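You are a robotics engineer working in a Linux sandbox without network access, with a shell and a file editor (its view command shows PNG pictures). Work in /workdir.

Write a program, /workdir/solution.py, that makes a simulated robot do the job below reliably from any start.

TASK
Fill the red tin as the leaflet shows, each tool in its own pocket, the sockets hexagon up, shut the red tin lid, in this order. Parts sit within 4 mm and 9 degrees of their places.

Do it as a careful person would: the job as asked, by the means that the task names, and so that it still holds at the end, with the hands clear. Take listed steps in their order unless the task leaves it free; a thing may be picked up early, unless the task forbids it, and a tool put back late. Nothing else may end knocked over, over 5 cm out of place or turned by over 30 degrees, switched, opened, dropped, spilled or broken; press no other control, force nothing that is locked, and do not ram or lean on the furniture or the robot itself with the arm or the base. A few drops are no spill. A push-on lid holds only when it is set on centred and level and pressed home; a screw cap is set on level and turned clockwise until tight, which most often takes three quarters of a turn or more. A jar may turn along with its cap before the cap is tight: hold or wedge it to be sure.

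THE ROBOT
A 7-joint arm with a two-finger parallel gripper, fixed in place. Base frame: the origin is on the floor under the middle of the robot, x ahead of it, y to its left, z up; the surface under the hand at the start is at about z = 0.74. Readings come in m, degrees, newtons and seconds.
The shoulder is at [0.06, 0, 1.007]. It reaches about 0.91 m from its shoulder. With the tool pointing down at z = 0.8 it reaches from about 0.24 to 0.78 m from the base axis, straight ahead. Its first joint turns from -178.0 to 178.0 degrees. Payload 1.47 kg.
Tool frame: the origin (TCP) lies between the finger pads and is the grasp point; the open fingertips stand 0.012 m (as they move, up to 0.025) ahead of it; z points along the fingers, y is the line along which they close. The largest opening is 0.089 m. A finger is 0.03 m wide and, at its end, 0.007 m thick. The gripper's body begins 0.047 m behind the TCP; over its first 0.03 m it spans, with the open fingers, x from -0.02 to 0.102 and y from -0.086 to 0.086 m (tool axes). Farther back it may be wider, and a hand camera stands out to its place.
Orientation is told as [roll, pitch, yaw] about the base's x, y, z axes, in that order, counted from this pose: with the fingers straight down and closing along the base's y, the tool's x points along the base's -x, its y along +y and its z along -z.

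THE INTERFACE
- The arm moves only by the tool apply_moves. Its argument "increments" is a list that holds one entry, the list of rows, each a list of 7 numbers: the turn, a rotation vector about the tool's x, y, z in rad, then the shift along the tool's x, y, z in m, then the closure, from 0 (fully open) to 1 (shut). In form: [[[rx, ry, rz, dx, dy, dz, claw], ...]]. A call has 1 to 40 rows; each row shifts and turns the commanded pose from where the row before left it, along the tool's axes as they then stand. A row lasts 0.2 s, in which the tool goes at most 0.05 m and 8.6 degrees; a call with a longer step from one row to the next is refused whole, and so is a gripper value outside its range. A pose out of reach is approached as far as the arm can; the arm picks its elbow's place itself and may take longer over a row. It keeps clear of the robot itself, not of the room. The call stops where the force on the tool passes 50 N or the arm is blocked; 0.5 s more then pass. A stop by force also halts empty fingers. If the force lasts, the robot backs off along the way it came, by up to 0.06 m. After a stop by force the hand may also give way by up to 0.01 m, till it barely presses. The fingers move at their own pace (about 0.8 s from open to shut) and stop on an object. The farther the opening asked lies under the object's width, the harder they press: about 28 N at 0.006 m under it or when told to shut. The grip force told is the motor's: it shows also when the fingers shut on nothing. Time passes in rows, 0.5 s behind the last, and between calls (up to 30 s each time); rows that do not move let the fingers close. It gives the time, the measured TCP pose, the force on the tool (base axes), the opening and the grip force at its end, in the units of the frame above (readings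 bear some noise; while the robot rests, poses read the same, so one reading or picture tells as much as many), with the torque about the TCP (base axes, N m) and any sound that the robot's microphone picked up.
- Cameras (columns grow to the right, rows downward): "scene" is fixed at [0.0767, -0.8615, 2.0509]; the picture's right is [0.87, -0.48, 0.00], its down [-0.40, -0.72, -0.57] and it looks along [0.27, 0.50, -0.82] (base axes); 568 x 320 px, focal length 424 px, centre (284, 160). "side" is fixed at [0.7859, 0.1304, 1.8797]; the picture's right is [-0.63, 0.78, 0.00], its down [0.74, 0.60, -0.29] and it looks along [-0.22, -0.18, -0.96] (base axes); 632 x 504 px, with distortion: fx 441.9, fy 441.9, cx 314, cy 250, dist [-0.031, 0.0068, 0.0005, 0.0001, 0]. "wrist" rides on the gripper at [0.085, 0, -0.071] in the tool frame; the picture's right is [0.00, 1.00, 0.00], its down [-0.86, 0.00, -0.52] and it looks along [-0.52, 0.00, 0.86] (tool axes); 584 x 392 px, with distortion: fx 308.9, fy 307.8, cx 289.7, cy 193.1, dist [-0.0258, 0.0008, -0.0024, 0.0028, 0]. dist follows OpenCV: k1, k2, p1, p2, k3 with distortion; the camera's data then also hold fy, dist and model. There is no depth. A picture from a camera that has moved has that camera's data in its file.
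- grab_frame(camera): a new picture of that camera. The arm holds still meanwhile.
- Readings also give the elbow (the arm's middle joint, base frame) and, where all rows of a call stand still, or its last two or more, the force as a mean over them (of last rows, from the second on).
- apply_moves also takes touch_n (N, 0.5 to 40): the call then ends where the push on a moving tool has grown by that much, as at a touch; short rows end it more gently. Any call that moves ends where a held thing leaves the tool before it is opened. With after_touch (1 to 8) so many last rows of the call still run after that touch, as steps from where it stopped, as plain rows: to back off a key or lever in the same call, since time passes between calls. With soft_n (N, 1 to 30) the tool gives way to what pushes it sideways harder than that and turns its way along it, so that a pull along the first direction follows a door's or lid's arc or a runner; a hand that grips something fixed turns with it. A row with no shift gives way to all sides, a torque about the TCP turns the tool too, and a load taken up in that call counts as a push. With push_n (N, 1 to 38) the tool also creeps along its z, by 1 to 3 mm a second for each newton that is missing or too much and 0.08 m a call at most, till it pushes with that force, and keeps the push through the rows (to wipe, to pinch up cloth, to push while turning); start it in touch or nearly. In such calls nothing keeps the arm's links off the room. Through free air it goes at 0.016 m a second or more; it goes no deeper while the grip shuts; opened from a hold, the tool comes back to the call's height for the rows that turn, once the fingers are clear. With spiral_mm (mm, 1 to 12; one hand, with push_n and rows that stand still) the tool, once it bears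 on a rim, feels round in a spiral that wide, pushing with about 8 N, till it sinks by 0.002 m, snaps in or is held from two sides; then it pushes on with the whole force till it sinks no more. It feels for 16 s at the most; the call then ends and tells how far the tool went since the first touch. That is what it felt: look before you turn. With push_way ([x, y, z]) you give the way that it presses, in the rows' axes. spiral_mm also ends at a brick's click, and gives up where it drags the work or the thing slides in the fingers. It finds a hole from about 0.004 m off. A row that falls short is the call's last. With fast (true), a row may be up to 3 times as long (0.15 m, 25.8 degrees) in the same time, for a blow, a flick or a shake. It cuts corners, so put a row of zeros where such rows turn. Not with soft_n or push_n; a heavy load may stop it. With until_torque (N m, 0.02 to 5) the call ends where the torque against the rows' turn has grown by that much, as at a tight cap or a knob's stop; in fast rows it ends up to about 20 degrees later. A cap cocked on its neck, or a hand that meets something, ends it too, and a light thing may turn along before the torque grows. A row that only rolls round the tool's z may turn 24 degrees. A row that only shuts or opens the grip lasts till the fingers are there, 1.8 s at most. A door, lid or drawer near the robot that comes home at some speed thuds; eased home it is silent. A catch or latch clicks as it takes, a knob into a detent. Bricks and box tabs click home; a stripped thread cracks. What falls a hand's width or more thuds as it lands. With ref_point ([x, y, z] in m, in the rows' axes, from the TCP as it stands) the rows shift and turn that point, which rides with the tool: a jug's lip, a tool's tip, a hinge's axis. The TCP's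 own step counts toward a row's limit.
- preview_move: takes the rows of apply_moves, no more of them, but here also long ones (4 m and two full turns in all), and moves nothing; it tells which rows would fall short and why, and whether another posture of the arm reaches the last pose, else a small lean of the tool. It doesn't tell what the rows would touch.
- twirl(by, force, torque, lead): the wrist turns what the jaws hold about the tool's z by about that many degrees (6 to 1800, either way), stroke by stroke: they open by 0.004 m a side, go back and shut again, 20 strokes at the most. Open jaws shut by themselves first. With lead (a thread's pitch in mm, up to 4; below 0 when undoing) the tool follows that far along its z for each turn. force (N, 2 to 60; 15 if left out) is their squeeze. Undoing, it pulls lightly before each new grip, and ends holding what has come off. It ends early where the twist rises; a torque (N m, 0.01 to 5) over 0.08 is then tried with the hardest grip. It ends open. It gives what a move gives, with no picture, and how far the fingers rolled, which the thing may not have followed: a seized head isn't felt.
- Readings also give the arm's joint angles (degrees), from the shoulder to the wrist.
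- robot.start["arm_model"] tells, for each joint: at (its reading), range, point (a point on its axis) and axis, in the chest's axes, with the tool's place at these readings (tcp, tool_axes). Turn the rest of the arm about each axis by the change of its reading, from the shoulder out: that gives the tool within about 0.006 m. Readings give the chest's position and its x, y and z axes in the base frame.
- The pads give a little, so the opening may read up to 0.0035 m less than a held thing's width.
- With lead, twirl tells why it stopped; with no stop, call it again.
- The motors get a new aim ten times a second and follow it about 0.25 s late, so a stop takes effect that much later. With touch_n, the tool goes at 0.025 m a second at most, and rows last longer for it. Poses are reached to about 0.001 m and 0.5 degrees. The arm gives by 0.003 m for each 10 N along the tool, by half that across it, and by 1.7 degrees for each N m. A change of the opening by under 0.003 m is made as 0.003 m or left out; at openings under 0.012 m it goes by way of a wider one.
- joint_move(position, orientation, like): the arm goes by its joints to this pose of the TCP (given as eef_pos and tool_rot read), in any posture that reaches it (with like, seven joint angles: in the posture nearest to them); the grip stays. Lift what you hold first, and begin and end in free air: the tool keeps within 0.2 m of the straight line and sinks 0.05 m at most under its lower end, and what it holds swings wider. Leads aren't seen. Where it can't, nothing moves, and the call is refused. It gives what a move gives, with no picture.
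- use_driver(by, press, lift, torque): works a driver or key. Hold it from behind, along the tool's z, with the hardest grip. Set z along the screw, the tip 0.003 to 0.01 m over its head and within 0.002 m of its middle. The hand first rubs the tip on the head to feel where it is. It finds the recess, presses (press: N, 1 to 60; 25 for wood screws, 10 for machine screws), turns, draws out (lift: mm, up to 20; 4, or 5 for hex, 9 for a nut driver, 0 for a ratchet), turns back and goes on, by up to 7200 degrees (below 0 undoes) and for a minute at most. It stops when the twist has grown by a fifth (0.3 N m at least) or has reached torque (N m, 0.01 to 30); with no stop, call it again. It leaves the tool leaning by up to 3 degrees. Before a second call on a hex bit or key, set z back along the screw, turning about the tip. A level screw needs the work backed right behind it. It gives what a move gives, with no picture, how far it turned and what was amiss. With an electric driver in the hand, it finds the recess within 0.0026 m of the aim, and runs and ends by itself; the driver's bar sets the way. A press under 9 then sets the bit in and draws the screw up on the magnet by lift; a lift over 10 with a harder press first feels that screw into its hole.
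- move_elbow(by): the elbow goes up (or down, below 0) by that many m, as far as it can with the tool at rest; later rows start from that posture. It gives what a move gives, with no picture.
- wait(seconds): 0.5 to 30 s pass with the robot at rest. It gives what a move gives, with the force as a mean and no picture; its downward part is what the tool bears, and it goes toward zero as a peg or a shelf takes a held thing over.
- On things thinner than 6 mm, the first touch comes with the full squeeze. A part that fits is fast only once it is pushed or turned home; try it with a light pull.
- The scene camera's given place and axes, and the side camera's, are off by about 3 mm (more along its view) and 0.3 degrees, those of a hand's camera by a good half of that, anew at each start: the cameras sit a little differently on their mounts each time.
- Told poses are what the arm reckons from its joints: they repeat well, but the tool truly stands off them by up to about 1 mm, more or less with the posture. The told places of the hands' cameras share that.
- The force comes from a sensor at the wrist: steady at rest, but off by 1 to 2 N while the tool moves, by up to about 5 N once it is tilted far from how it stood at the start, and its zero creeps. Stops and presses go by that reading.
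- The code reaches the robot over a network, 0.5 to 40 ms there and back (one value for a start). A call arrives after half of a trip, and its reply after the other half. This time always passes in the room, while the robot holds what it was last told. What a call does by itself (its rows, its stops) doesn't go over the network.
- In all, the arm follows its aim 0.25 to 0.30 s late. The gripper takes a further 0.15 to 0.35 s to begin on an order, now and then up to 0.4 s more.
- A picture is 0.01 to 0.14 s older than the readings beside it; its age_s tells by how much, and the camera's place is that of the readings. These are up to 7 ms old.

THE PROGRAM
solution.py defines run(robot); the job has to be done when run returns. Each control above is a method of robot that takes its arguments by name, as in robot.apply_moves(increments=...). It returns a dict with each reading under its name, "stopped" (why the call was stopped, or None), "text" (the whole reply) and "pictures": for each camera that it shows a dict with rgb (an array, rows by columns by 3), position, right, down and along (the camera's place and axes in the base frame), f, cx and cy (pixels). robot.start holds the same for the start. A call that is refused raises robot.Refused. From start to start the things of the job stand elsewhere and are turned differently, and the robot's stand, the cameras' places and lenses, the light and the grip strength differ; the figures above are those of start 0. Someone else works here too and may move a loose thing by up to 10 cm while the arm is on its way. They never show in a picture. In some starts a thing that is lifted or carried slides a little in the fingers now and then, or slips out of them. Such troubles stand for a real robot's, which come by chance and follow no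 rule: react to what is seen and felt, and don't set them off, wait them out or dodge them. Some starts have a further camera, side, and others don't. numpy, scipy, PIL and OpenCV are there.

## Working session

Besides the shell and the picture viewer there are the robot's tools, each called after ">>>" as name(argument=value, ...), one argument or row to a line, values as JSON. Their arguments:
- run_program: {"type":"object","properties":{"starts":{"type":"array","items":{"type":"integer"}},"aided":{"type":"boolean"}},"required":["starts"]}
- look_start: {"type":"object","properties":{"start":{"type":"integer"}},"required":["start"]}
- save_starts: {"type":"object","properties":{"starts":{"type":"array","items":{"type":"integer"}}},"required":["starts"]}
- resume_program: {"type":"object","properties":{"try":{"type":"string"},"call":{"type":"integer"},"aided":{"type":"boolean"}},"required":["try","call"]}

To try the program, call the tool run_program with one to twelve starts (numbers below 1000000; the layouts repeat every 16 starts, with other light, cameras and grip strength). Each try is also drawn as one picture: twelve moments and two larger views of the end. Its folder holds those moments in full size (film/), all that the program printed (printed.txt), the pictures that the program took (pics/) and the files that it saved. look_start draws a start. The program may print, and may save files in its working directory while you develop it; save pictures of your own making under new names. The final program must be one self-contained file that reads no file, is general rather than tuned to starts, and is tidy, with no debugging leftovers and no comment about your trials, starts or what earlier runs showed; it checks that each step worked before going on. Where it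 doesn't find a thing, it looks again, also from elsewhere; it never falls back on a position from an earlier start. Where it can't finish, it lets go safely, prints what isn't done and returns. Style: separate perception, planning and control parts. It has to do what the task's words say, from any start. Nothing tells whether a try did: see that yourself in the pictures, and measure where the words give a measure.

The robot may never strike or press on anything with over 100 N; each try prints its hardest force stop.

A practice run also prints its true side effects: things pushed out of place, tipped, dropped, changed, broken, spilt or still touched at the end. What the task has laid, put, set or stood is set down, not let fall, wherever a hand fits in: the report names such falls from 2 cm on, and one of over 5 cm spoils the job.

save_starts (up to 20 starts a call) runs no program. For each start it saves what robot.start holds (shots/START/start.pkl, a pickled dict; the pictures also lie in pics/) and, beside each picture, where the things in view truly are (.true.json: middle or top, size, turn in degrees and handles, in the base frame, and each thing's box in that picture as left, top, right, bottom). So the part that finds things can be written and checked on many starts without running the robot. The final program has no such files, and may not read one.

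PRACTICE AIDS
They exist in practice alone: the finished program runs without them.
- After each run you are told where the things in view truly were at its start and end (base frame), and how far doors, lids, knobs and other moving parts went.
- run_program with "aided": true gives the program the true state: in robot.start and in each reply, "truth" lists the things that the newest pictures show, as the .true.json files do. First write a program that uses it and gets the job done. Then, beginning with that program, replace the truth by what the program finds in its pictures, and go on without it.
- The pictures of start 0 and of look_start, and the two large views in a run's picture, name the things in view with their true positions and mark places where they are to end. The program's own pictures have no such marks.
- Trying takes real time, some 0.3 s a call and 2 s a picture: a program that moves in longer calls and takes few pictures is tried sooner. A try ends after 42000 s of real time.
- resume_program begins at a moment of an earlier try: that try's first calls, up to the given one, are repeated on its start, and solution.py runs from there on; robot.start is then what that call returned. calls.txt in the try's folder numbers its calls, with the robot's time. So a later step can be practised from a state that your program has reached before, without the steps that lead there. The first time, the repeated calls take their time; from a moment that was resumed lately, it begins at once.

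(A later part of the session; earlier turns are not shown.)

View /workdir/view/s.png

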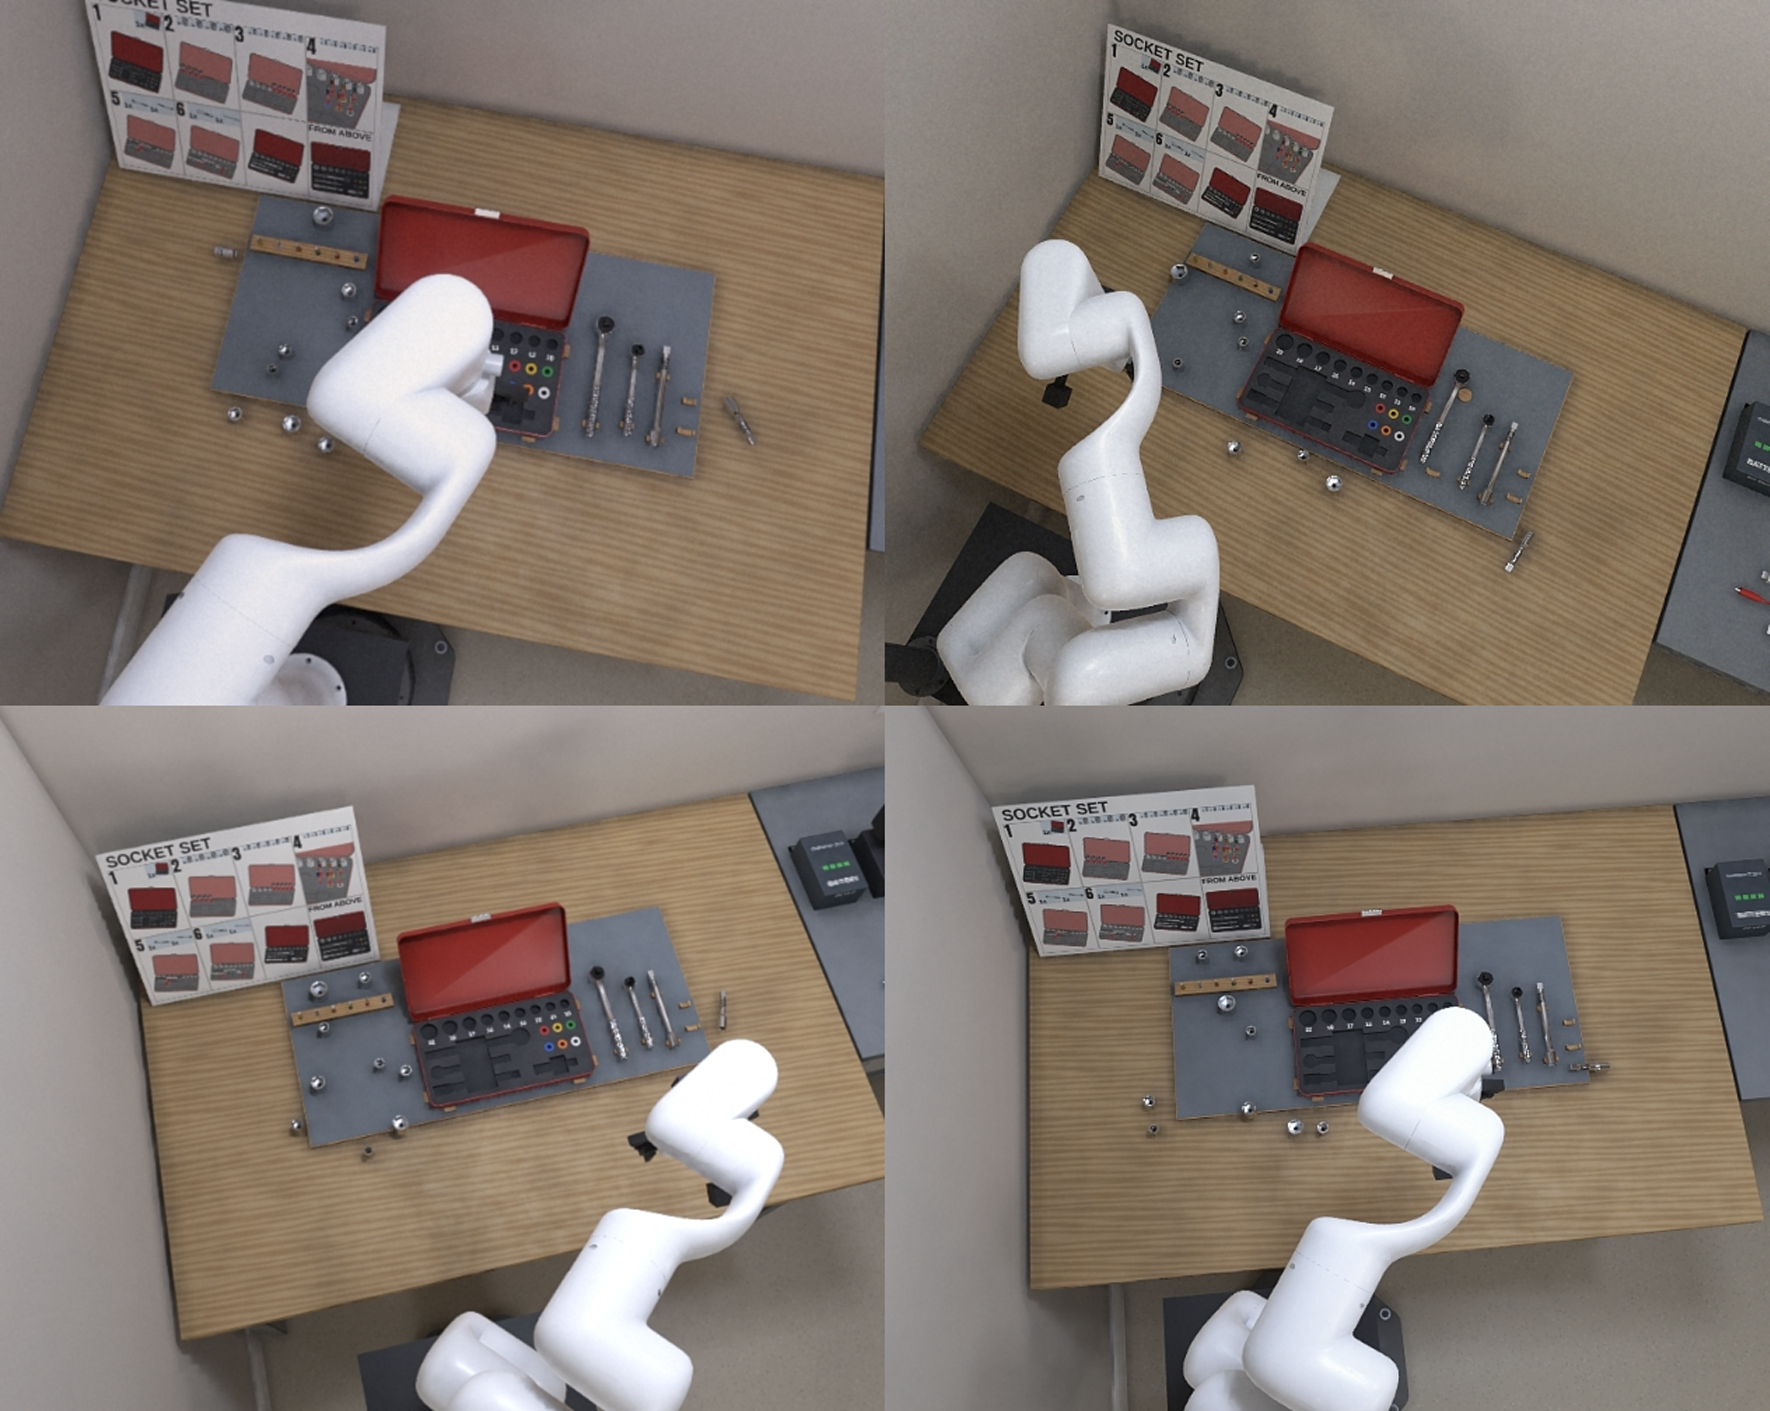

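View /workdir/view/w2.png

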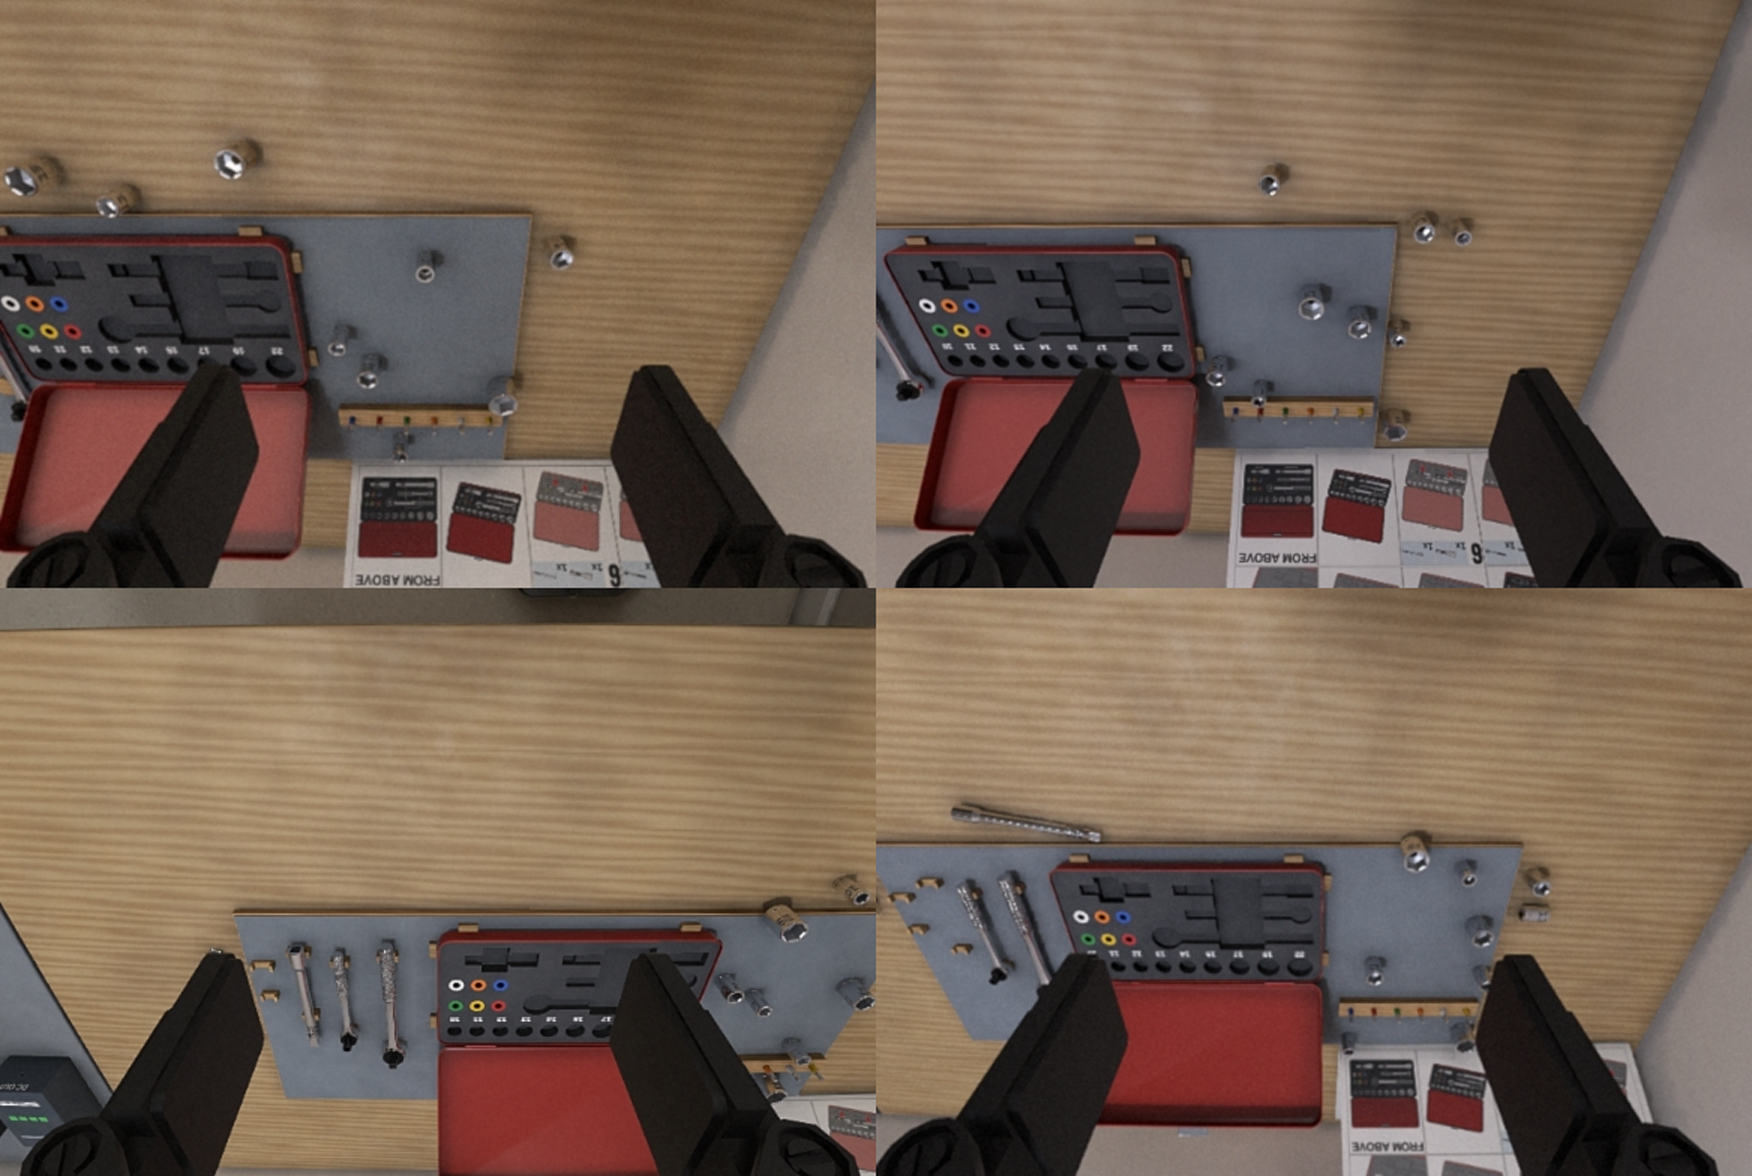

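View /workdir/view/w3.png

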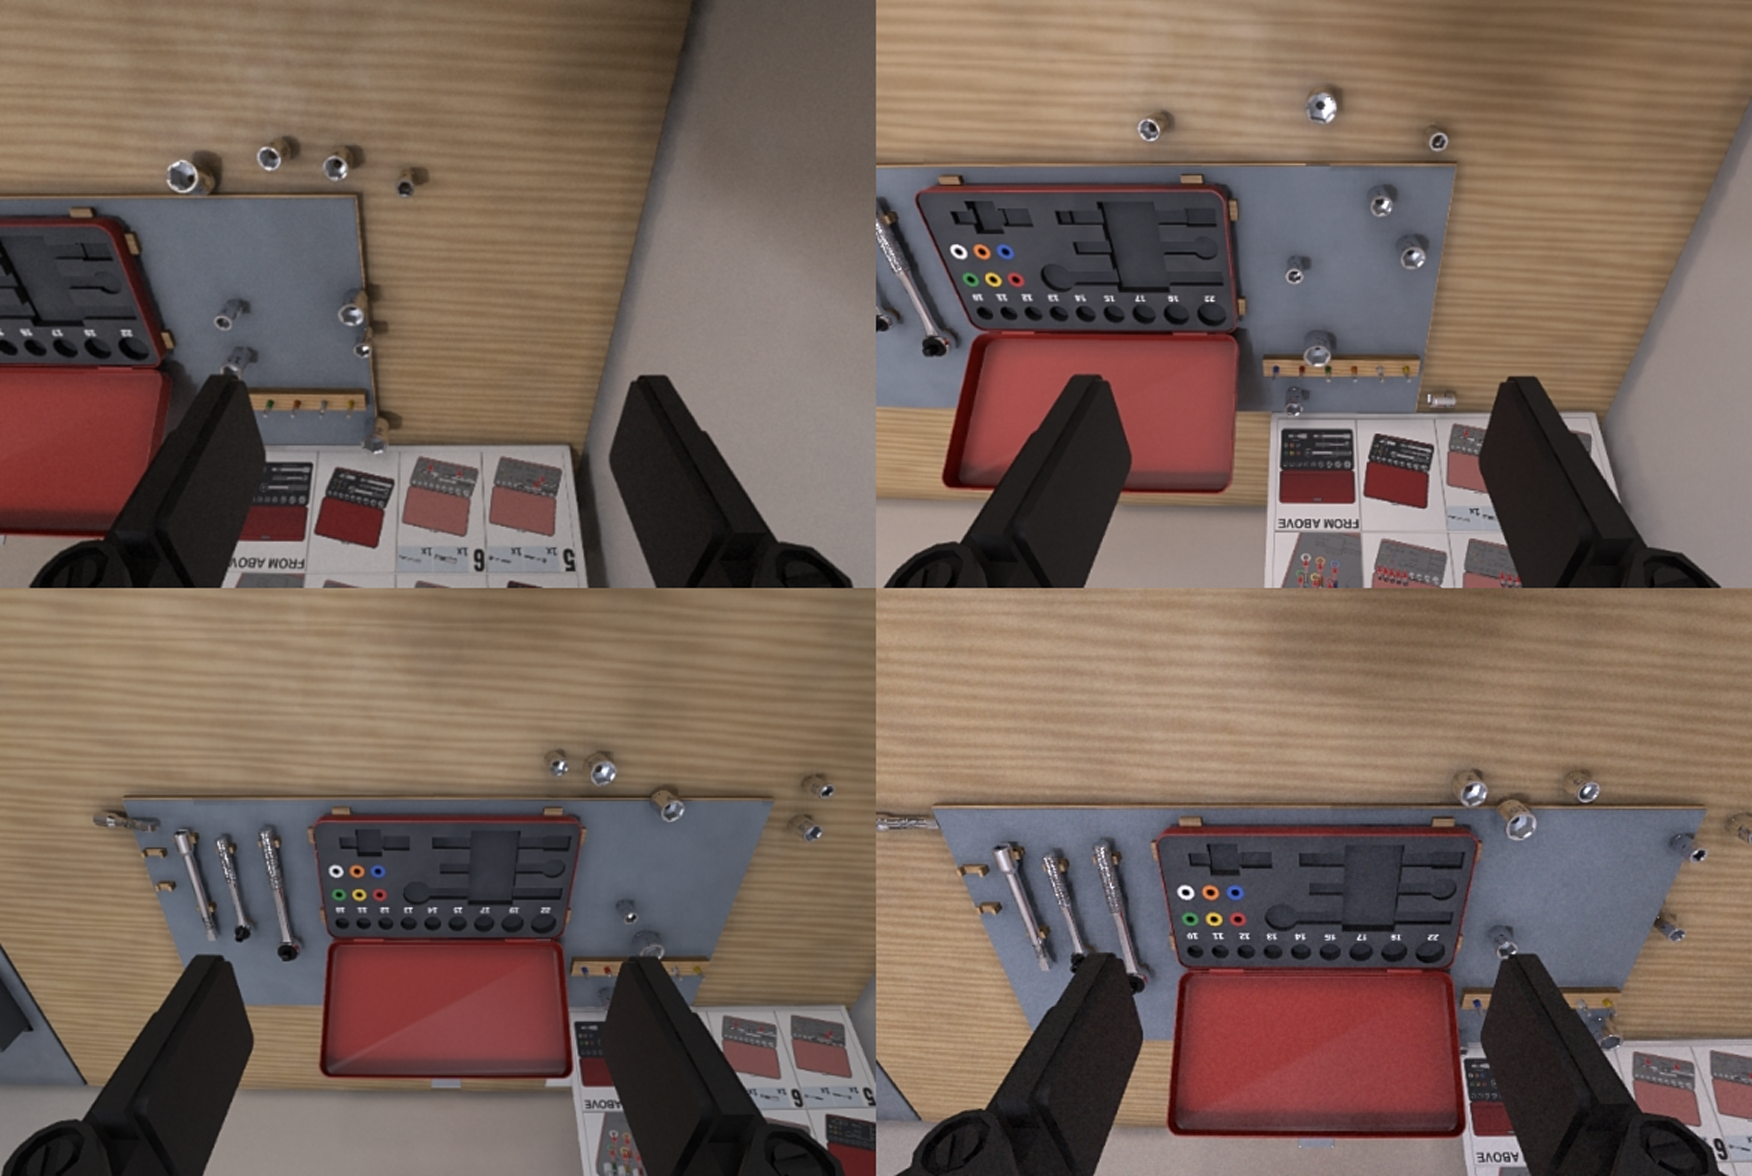

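```bash
cd /workdir; cat > dev/base.py <<'E'
import numpy as np, pickle, time
from scipy.spatial.transform import Rotation as Rot
R0=np.diag([-1.,1.,-1.])
def ori(roll=0,pitch=0,yaw=0): return Rot.from_euler('xyz',[roll,pitch,yaw],degrees=True).as_matrix()@R0
class Arm:
    def __init__(s,robot):
        s.r=robot; s.last=robot.start; s.claw=0.; s.n=0
    @property
    def p(s): return np.array(s.last['eef_pos'],float)
    @property
    def R(s): return ori(*s.last['tool_rot'])
    def rows(s,p,R,step=0.04,ang=7.,claw=None,p0=None,Ra=None):
        p0=s.p if p0 is None else p0; Ra=s.R if Ra is None else Ra
        rv=Rot.from_matrix(Ra.T@R).as_rotvec()
        n=int(max(1,np.ceil(np.linalg.norm(p-p0)/step),np.ceil(np.degrees(np.linalg.norm(rv))/ang)))
        out=[];Rc=Ra
        for i in range(n):
            out.append([*(rv/n),*(Rc.T@((p-p0)/n)),s.claw if claw is None else claw])
            Rc=Rc@Rot.from_rotvec(rv/n).as_matrix()
        return [[float(v) for v in r] for r in out]
    def go(s,p,R=None,claw=None,step=0.04,**kw):
        if claw is not None: s.claw=claw
        R=s.R if R is None else R
        rows=s.rows(np.array(p,float),R,step)
        while rows:
            s.last=s.r.apply_moves(increments=[rows[:40]],**kw); rows=rows[40:]
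            if s.last['stopped']: break
        print('go',np.round(p,4),'->',s.last['eef_pos'],s.last['tool_rot'],s.last['stopped'],'F',s.last['contact_force'],'w',s.last['gripper_width'],'t',s.last['time'],'q',s.last['joint angles'],list(s.last.get('pictures',{})))
        return s.last
    def snap(s,name,cam='wrist'):
        d=s.r.grab_frame(camera=cam)
        pic=dict(d['pictures'][cam]); pic['eef_pos']=s.last['eef_pos']; pic['tool_rot']=s.last['tool_rot']; pic['truth']=d.get('truth'); pic['width']=s.last['gripper_width']
        pickle.dump(pic,open(f'{name}.pkl','wb'))
        return d
E
cat dev/base.py > solution.py; cat >> solution.py <<'E'
def run(robot):
    a=Arm(robot)
    print(robot.start.keys())
    r=a.go([0.5,0.1,1.1],ori(0,-25,0)); print(r['text']); print(r.keys())
    d=a.snap('l0'); print(d['text']); print(d.keys())
    for i,(y,z) in enumerate([(-0.01,1.0),(0.09,1.0),(0.19,1.0),(0.19,0.88),(0.09,0.88),(-0.01,0.88)]):
        a.go([0.74 if z<0.95 else 0.78,y,z],ori(0,-35,0)); a.snap(f'l{i+1}')
    a.go([0.55,-0.1,1.0],ori(0,0,0))
    a.go([0.58,-0.24,0.95],ori(0,0,0)); a.snap('t0')
    a.go([0.58,-0.24,0.95],ori(0,25,0)); a.snap('t1')
    a.go([0.54,-0.24,0.86],ori(0,0,0)); a.snap('t2')
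    a.go([0.56,-0.48,0.90],ori(0,0,0)); a.snap('t3')
    a.go([0.48,-0.44,0.90],ori(0,0,0)); a.snap('t4')
    a.go([0.5,0.0,0.95],ori(0,0,0))
    a.go([0.66,0.03,0.83],ori(0,0,0)); a.snap('b0')
    a.go([0.51,0.0,0.83],ori(0,0,0)); a.snap('b1')
    a.go([0.51,0.15,0.82],ori(0,0,0)); a.snap('b2')
    a.go([0.5,0.0,1.0],ori(0,0,0))
E
```

```text
(no output)
```

>>> run_program(
  starts=[0],
  aided=true,
)

```text
start 0: the program ran to its end; ended at 31 s after 33 calls; force stops 0; side effects: none; picture: runs/002_start0/film.png
truly, at the start (base frame, m): twenty-two millimetre chrome socket middle [0.747, 0.106, 0.767], turned -126.0 degrees; nineteen millimetre chrome socket middle [0.411, -0.107, 0.755], turned -107.0 degrees; seventeen millimetre chrome socket middle [0.51, -0.003, 0.767], turned -30.0 degrees; fifteen millimetre chrome socket middle [0.628, -0.056, 0.767], turned 8.0 degrees; fourteen millimetre chrome socket middle [0.452, 0.172, 0.755], turned -54.0 degrees; thirteen millimetre chrome socket middle [0.519, 0.152, 0.749], turned -180.0 degrees; twelve millimetre chrome socket middle [0.659, 0.023, 0.767], turned -32.0 degrees; eleven millimetre chrome socket middle [0.726, -0.052, 0.767], turned -166.0 degrees; ten millimetre chrome socket middle [0.474, 0.043, 0.767], turned -7.0 degrees; red cross bit middle [0.692, -0.017, 0.769], turned -90.0 degrees; yellow hex bit middle [0.692, 0.103, 0.769], turned -90.0 degrees; green star bit middle [0.692, 0.013, 0.769], turned -90.0 degrees; blue flat bit middle [0.692, -0.047, 0.769], turned -90.0 degrees; orange square bit middle [0.692, 0.043, 0.769], turned -90.0 degrees; white triangle bit middle [0.692, 0.073, 0.769], turned -90.0 degrees; large knurled ratchet middle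 [0.581, -0.432, 0.771], turned 0.0 degrees
truly, at the end (base frame, m): twenty-two millimetre chrome socket middle [0.747, 0.106, 0.767], turned -126.0 degrees; nineteen millimetre chrome socket middle [0.411, -0.107, 0.755], turned -107.0 degrees; seventeen millimetre chrome socket middle [0.51, -0.003, 0.767], turned -30.0 degrees; fifteen millimetre chrome socket middle [0.628, -0.056, 0.767], turned 8.0 degrees; fourteen millimetre chrome socket middle [0.452, 0.172, 0.755], turned -54.0 degrees; thirteen millimetre chrome socket middle [0.519, 0.152, 0.749], turned -180.0 degrees; twelve millimetre chrome socket middle [0.659, 0.023, 0.767], turned -32.0 degrees; eleven millimetre chrome socket middle [0.726, -0.052, 0.767], turned -166.0 degrees; ten millimetre chrome socket middle [0.474, 0.043, 0.767], turned -7.0 degrees; red cross bit middle [0.692, -0.017, 0.769], turned -90.0 degrees; yellow hex bit middle [0.692, 0.103, 0.769], turned -90.0 degrees; green star bit middle [0.692, 0.013, 0.769], turned -90.0 degrees; blue flat bit middle [0.692, -0.047, 0.769], turned -90.0 degrees; orange square bit middle [0.692, 0.043, 0.769], turned -90.0 degrees; white triangle bit middle [0.692, 0.073, 0.769], turned -90.0 degrees; large knurled ratchet middle [0.581, -0.432, 0.771], turned 0.0 degrees
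truly, parts that move: red tin lid turns from 0 (shut) to 130 (open) degrees: 130 at the start, 130 to 130 on the way, 130 at the end
] None F [-0.7, -1.1, 0.5] w 0.0888 t 5.9 q [-128.1, -43.7, 119.5, 85.8, 50.5, 39.3, 160.1] []
go [0.78 0.19 1.  ] -> [0.7806, 0.1908, 1.0002] [0.2, -34.8, -0.1] None F [-0.6, -1.2, 0.6] w 0.0888 t 7.9 q [-122.8, -49.4, 118.1, 78.0, 47.6, 43.0, 172.9] []
go [0.74 0.19 0.88] -> [0.7395, 0.1895, 0.8801] [0.0, -35.1, 0.0] None F [-1.0, -1.6, 0.4] w 0.0888 t 9.2 q [-118.1, -50.0, 126.4, 95.8, 56.6, 24.3, 164.3] []
go [0.74 0.09 0.88] -> [0.7401, 0.0901, 0.8798] [0.0, -35.0, 0.1] None F [-0.3, -1.6, 1.0] w 0.0888 t 10.6 q [-127.8, -43.3, 131.1, 101.3, 61.1, 21.2, 148.7] []
go [ 0.74 -0.01  0.88] -> [0.7397, -0.0099, 0.8805] [0.0, -35.1, -0.1] None F [-0.6, -1.3, 0.7] w 0.0888 t 11.9 q [-139.5, -39.5, 134.7, 102.7, 66.2, 22.2, 133.8] []
go [ 0.55 -0.1   1.  ] -> [0.5498, -0.0995, 0.9999] [-0.2, -0.2, -0.3] None F [0.3, -0.3, 0.3] w 0.0888 t 13.8 q [-119.3, -19.6, 98.7, 105.6, 20.3, 72.2, 153.8] []
go [ 0.58 -0.24  0.95] -> [0.5812, -0.2393, 0.9489] [0.4, 0.4, 0.3] None F [-0.2, 0.6, -0.1] w 0.0888 t 15.2 q [-157.5, -36.2, 117.1, 90.5, 33.2, 74.5, 134.4] []
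go [ 0.58 -0.24  0.95] -> [0.5792, -0.2407, 0.9504] [-0.4, 24.7, -0.5] None F [0.6, 0.7, -0.5] w 0.0888 t 16.7 q [-175.2, -59.1, 116.9, 50.0, 33.7, 110.8, 138.8] []
go [ 0.54 -0.24  0.86] -> [0.5397, -0.2403, 0.8605] [0.3, -0.3, 0.0] None F [-0.4, -0.3, -0.4] w 0.0888 t 18.1 q [-148.5, -43.6, 109.3, 107.2, 46.6, 64.5, 122.9] []
go [ 0.56 -0.48  0.9 ] -> [0.554, -0.3963, 0.8861] [0.0, 0.4, 0.2] None F [0.1, 0.2, 0.0] w 0.0888 t 19.9 q [-175.5, -70.5, 94.6, 74.6, 69.7, 91.1, 110.4] []
go [ 0.48 -0.44  0.9 ] -> [0.5305, -0.4093, 0.8915] [-0.1, -0.1, 0.3] None F [0.3, -0.2, 0.0] w 0.0888 t 20.8 q [-175.3, -73.8, 88.6, 77.9, 74.5, 94.5, 105.7] []
go [0.5  0.   0.95] -> [0.4986, 0.0004, 0.9494] [-0.2, 0.1, 0.2] None F [-0.1, -0.3, 0.1] w 0.0888 t 23.8 q [-106.5, -80.0, 66.3, 118.4, 69.0, 105.4, 129.8] []
go [0.66 0.03 0.83] -> [0.6605, 0.0302, 0.8291] [-0.1, 0.3, 0.2] None F [0.1, 0.0, 0.1] w 0.0888 t 25.5 q [-126.5, -85.1, 84.7, 87.6, 85.0, 95.7, 145.2] []
go [0.51 0.   0.83] -> [0.5094, 0.0003, 0.8296] [0.4, -0.3, -0.2] None F [0.0, 0.1, 0.1] w 0.0888 t 26.9 q [-104.5, -86.0, 81.1, 125.0, 82.0, 95.1, 130.0] []
go [0.51 0.15 0.82] -> [0.51, 0.1502, 0.8197] [-0.3, 0.1, -0.1] None F [0.2, -0.1, 0.2] w 0.0888 t 28.2 q [-90.1, -89.0, 81.7, 119.6, 84.7, 96.7, 150.0] []
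go [0.5 0.  1. ] -> [0.501, -0.0, 0.9987] [0.0, 0.0, 0.0] None F [-0.1, -0.2, 0.1] w 0.0888 t 30.8 q [-107.5, -73.5, 63.1, 112.8, 63.3, 106.8, 131.8] []
```

```bash
cd /workdir; ls runs/002_start0 runs/002_start0/pics; head -c 3500 runs/002_start0/printed.txt; cat runs/002_start0/calls.txt | head; cat > dev/mont.py <<'E'
import sys,pickle,cv2,numpy as np
# usage: mont.py out scale cols rot files...
out,sc,cols,rot=sys.argv[1],float(sys.argv[2]),int(sys.argv[3]),int(sys.argv[4])
ims=[]
for f in sys.argv[5:]:
    im=pickle.load(open(f,'rb'))['rgb'][...,::-1] if f.endswith('pkl') else cv2.imread(f)
    if rot: im=im[::-1,::-1]
    im=cv2.resize(np.ascontiguousarray(im),None,fx=sc,fy=sc,interpolation=cv2.INTER_CUBIC)
    cv2.putText(im,f.split('/')[-1],(5,18),0,0.6,(0,255,255),2)
    ims.append(im)
h=max(i.shape[0] for i in ims);w=max(i.shape[1] for i in ims)
ims=[cv2.copyMakeBorder(i,0,h-i.shape[0],0,w-i.shape[1],0) for i in ims]
while len(ims)%cols: ims.append(ims[0]*0)
cv2.imwrite(out,np.vstack([np.hstack(ims[i:i+cols]) for i in range(0,len(ims),cols)]))
E
R=runs/002_start0; python3 dev/mont.py view/a.png 1.6 2 1 $R/l0.pkl $R/l1.pkl $R/l2.pkl $R/l3.pkl;  python3 dev/mont.py view/b.png 1.6 2 1 $R/l4.pkl $R/l5.pkl $R/l6.pkl $R/t0.pkl
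```

```text
runs/002_start0:
b0.pkl
b1.pkl
b2.pkl
calls.txt
film
film.png
l0.pkl
l1.pkl
l2.pkl
l3.pkl
l4.pkl
l5.pkl
l6.pkl
pics
printed.txt
solution.py
t0.pkl
t1.pkl
t2.pkl
t3.pkl
t4.pkl

runs/002_start0/pics:
000_scene.json
000_scene.png
000_side.json
000_side.png
000_wrist.json
000_wrist.png
002_wrist.json
002_wrist.png
004_wrist.json
004_wrist.png
007_wrist.json
007_wrist.png
009_wrist.json
009_wrist.png
011_wrist.json
011_wrist.png
013_wrist.json
013_wrist.png
016_wrist.json
016_wrist.png
019_wrist.json
019_wrist.png
021_wrist.json
021_wrist.png
024_wrist.json
024_wrist.png
026_wrist.json
026_wrist.png
028_wrist.json
028_wrist.png
032_wrist.json
032_wrist.png
034_wrist.json
034_wrist.png
036_wrist.json
036_wrist.png
dict_keys(['stopped', 'text', 'time', 'eef_pos', 'tool_rot', 'contact_force', 'wrist_torque', 'gripper_width', 'grip_force', 'joint angles', 'elbow', 'chest position', 'chest axes', 'truth', 'pictures', 'arm_model'])
go [0.5 0.1 1.1] -> [0.5, 0.1004, 1.1] [-0.1, -25.0, 0.2] None F [-0.5, -0.3, 0.4] w 0.0888 t 1.8 q [-39.3, -35.0, 42.6, 126.0, 25.9, 57.1, 173.1] []
time: 1.8
eef_pos: [0.5, 0.1004, 1.1]
tool_rot: [-0.1, -25.0, 0.2]
contact_force: [-0.5, -0.3, 0.4]
wrist_torque: [0.05, -0.05, 0.01]
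gripper_width: 0.0888
grip_force: 0.1
joint angles: [-39.3, -35.0, 42.6, 126.0, 25.9, 57.1, 173.1]
elbow: [-0.0231, 0.114, 1.2692]
joints allow a turn about the tool's z of: [0.0, -360.0]
chest position: [-0.0001, 0.0, 1.007]
chest axes: [[1.0, 0.0, 0.0], [0.0, 1.0, 0.0], [0.0, 0.0, 1.0]]
dict_keys(['stopped', 'text', 'time', 'eef_pos', 'tool_rot', 'contact_force', 'wrist_torque', 'gripper_width', 'grip_force', 'joint angles', 'elbow', "joints allow a turn about the tool's z of", 'chest position', 'chest axes', 'truth', 'pictures'])
taken
dict_keys(['stopped', 'text', 'taken', 'truth', 'pictures'])
go [ 0.78 -0.01  1.  ] -> [0.7789, -0.0104, 0.9989] [0.1, -34.7, -0.1] None F [-0.5, -0.8, 0.8] w 0.0888 t 3.9 q [-137.7, -40.6, 122.0, 87.6, 53.7, 40.3, 148.7] []
go [0.78 0.09 1.  ] -> [0.7808, 0.0885, 1.0008] [-0.2, -35.3, 0.1] None F [-0.7, -1.1, 0.5] w 0.0888 t 5.9 q [-128.1, -43.7, 119.5, 85.8, 50.5, 39.3, 160.1] []
go [0.78 0.19 1.  ] -> [0.7806, 0.1908, 1.0002] [0.2, -34.8, -0.1] None F [-0.6, -1.2, 0.6] w 0.0888 t 7.9 q [-122.8, -49.4, 118.1, 78.0, 47.6, 43.0, 172.9] []
go [0.74 0.19 0.88] -> [0.7395, 0.1895, 0.8801] [0.0, -35.1, 0.0] None F [-1.0, -1.6, 0.4] w 0.0888 t 9.2 q [-118.1, -50.0, 126.4, 95.8, 56.6, 24.3, 164.3] []
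go [0.74 0.09 0.88] -> [0.7401, 0.0901, 0.8798] [0.0, -35.0, 0.1] None F [-0.3, -1.6, 1.0] w 0.0888 t 10.6 q [-127.8, -43.3, 131.1, 101.3, 61.1, 21.2, 148.7] []
go [ 0.74 -0.01  0.88] -> [0.7397, -0.0099, 0.8805] [0.0, -35.1, -0.1] None F [-0.6, -1.3, 0.7] w 0.0888 t 11.9 q [-139.5, -39.5, 134.7, 102.7, 66.2, 22.2, 133.8] []
go [ 0.55 -0.1   1.  ] -> [0.5498, -0.0995, 0.9999] [-0.2, -0.2, -0.3] None F [0.3, -0.3, 0.3] w 0.0888 t 13.8 q [-119.3, -19.6, 98.7, 105.6, 20.3, 72.2, 153.8] []
go [ 0.58 -0.24  0.95] -> [0.5812, -0.2393, 0.9489] [0.4, 0.4, 0.3] None F [-0.2, 0.6, -0.1] w 0.0888 t 15.2 q [-157.5, -36.2, 117.1, 90.5, 33.2, 74.5, 134.4] []
go [ 0.58 -0.24  0.95] -> [0.5792, -0.2407, 0.9504] [-0.4, 24.7, -0.5] None F [0.6, 0.7, -0.5] w 0.0888 t 16.7 q [-175.2, -59.1, 116.9, 50.0, 33.7, 110.8, 138.8] []
go [ 0.54 -0.24  0.86] -> [0.5397, -0.2403, 0.8605] [0.3, -0.3, 0.0] None F [-0.4, -0.3, -0.4] w 0.0888 t 18.1 q [-148.5, -43.6, 109.3, 107.2, 46.6, 64.5, 122.9] []
go [ 0.56 -0.48  0.9 ] -> [0.554, -0.3963, 0.8861] [0.0, 0.4, 0.2] None F [0.1, 0.2, 0.0] w 0.0888 t 19.9 q [-175.5, -70.5, 94.6, 74.6, 69.7, 91.1, 110.4] []
go [ 0.48 -0.44  0.9 ] -> [0.5305, -0.4093, 0.8915] [-0.1, -0.1, 0.3] None F [0.3, -0.2, 0.0] w 0.0888 t 20.8 q [-175.3, -73.8, 88.6, 77.9, 74.5, 94.5, 105.7] []
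go [0.5  0.   0.95] -> [0.4986, 0.0004, 0.9494] [-0.2, 0.1, 0.2] None F [-0.1, -0.3, 0.1] w 0.0888 t 23.8 q [-106.5, -80.0, 66.3, 118.4, 69.0, 105.4, 129.8] []
go [0.66 0.03 0.83] -> [0.6605, 0.0302, 0.8291] [-0.1, 0.3, 0.2] None F [0.1, 0.0, 0.1] w 0.0888 t 25.5 q [-126.5, -85.1, 84.7, 87.6, 85.0, 95.7, 145.2] []
go [0.51 0.   0.83] -> [0.5094, 0.0003, 0.8296] [0.4, -0.3, -0.2] None F [0.0, 0.1, 0.1] w 0.0888 t 26.9 q [-104.5, -86.0, 81.1, 121 1.8 s apply_moves
2 1.8 s grab_frame
3 3.9 s apply_moves
4 4.0 s grab_frame
5 5.9 s apply_moves
6 5.9 s grab_frame
7 7.9 s apply_moves
8 7.9 s grab_frame
9 9.2 s apply_moves
10 9.2 s grab_frame
```

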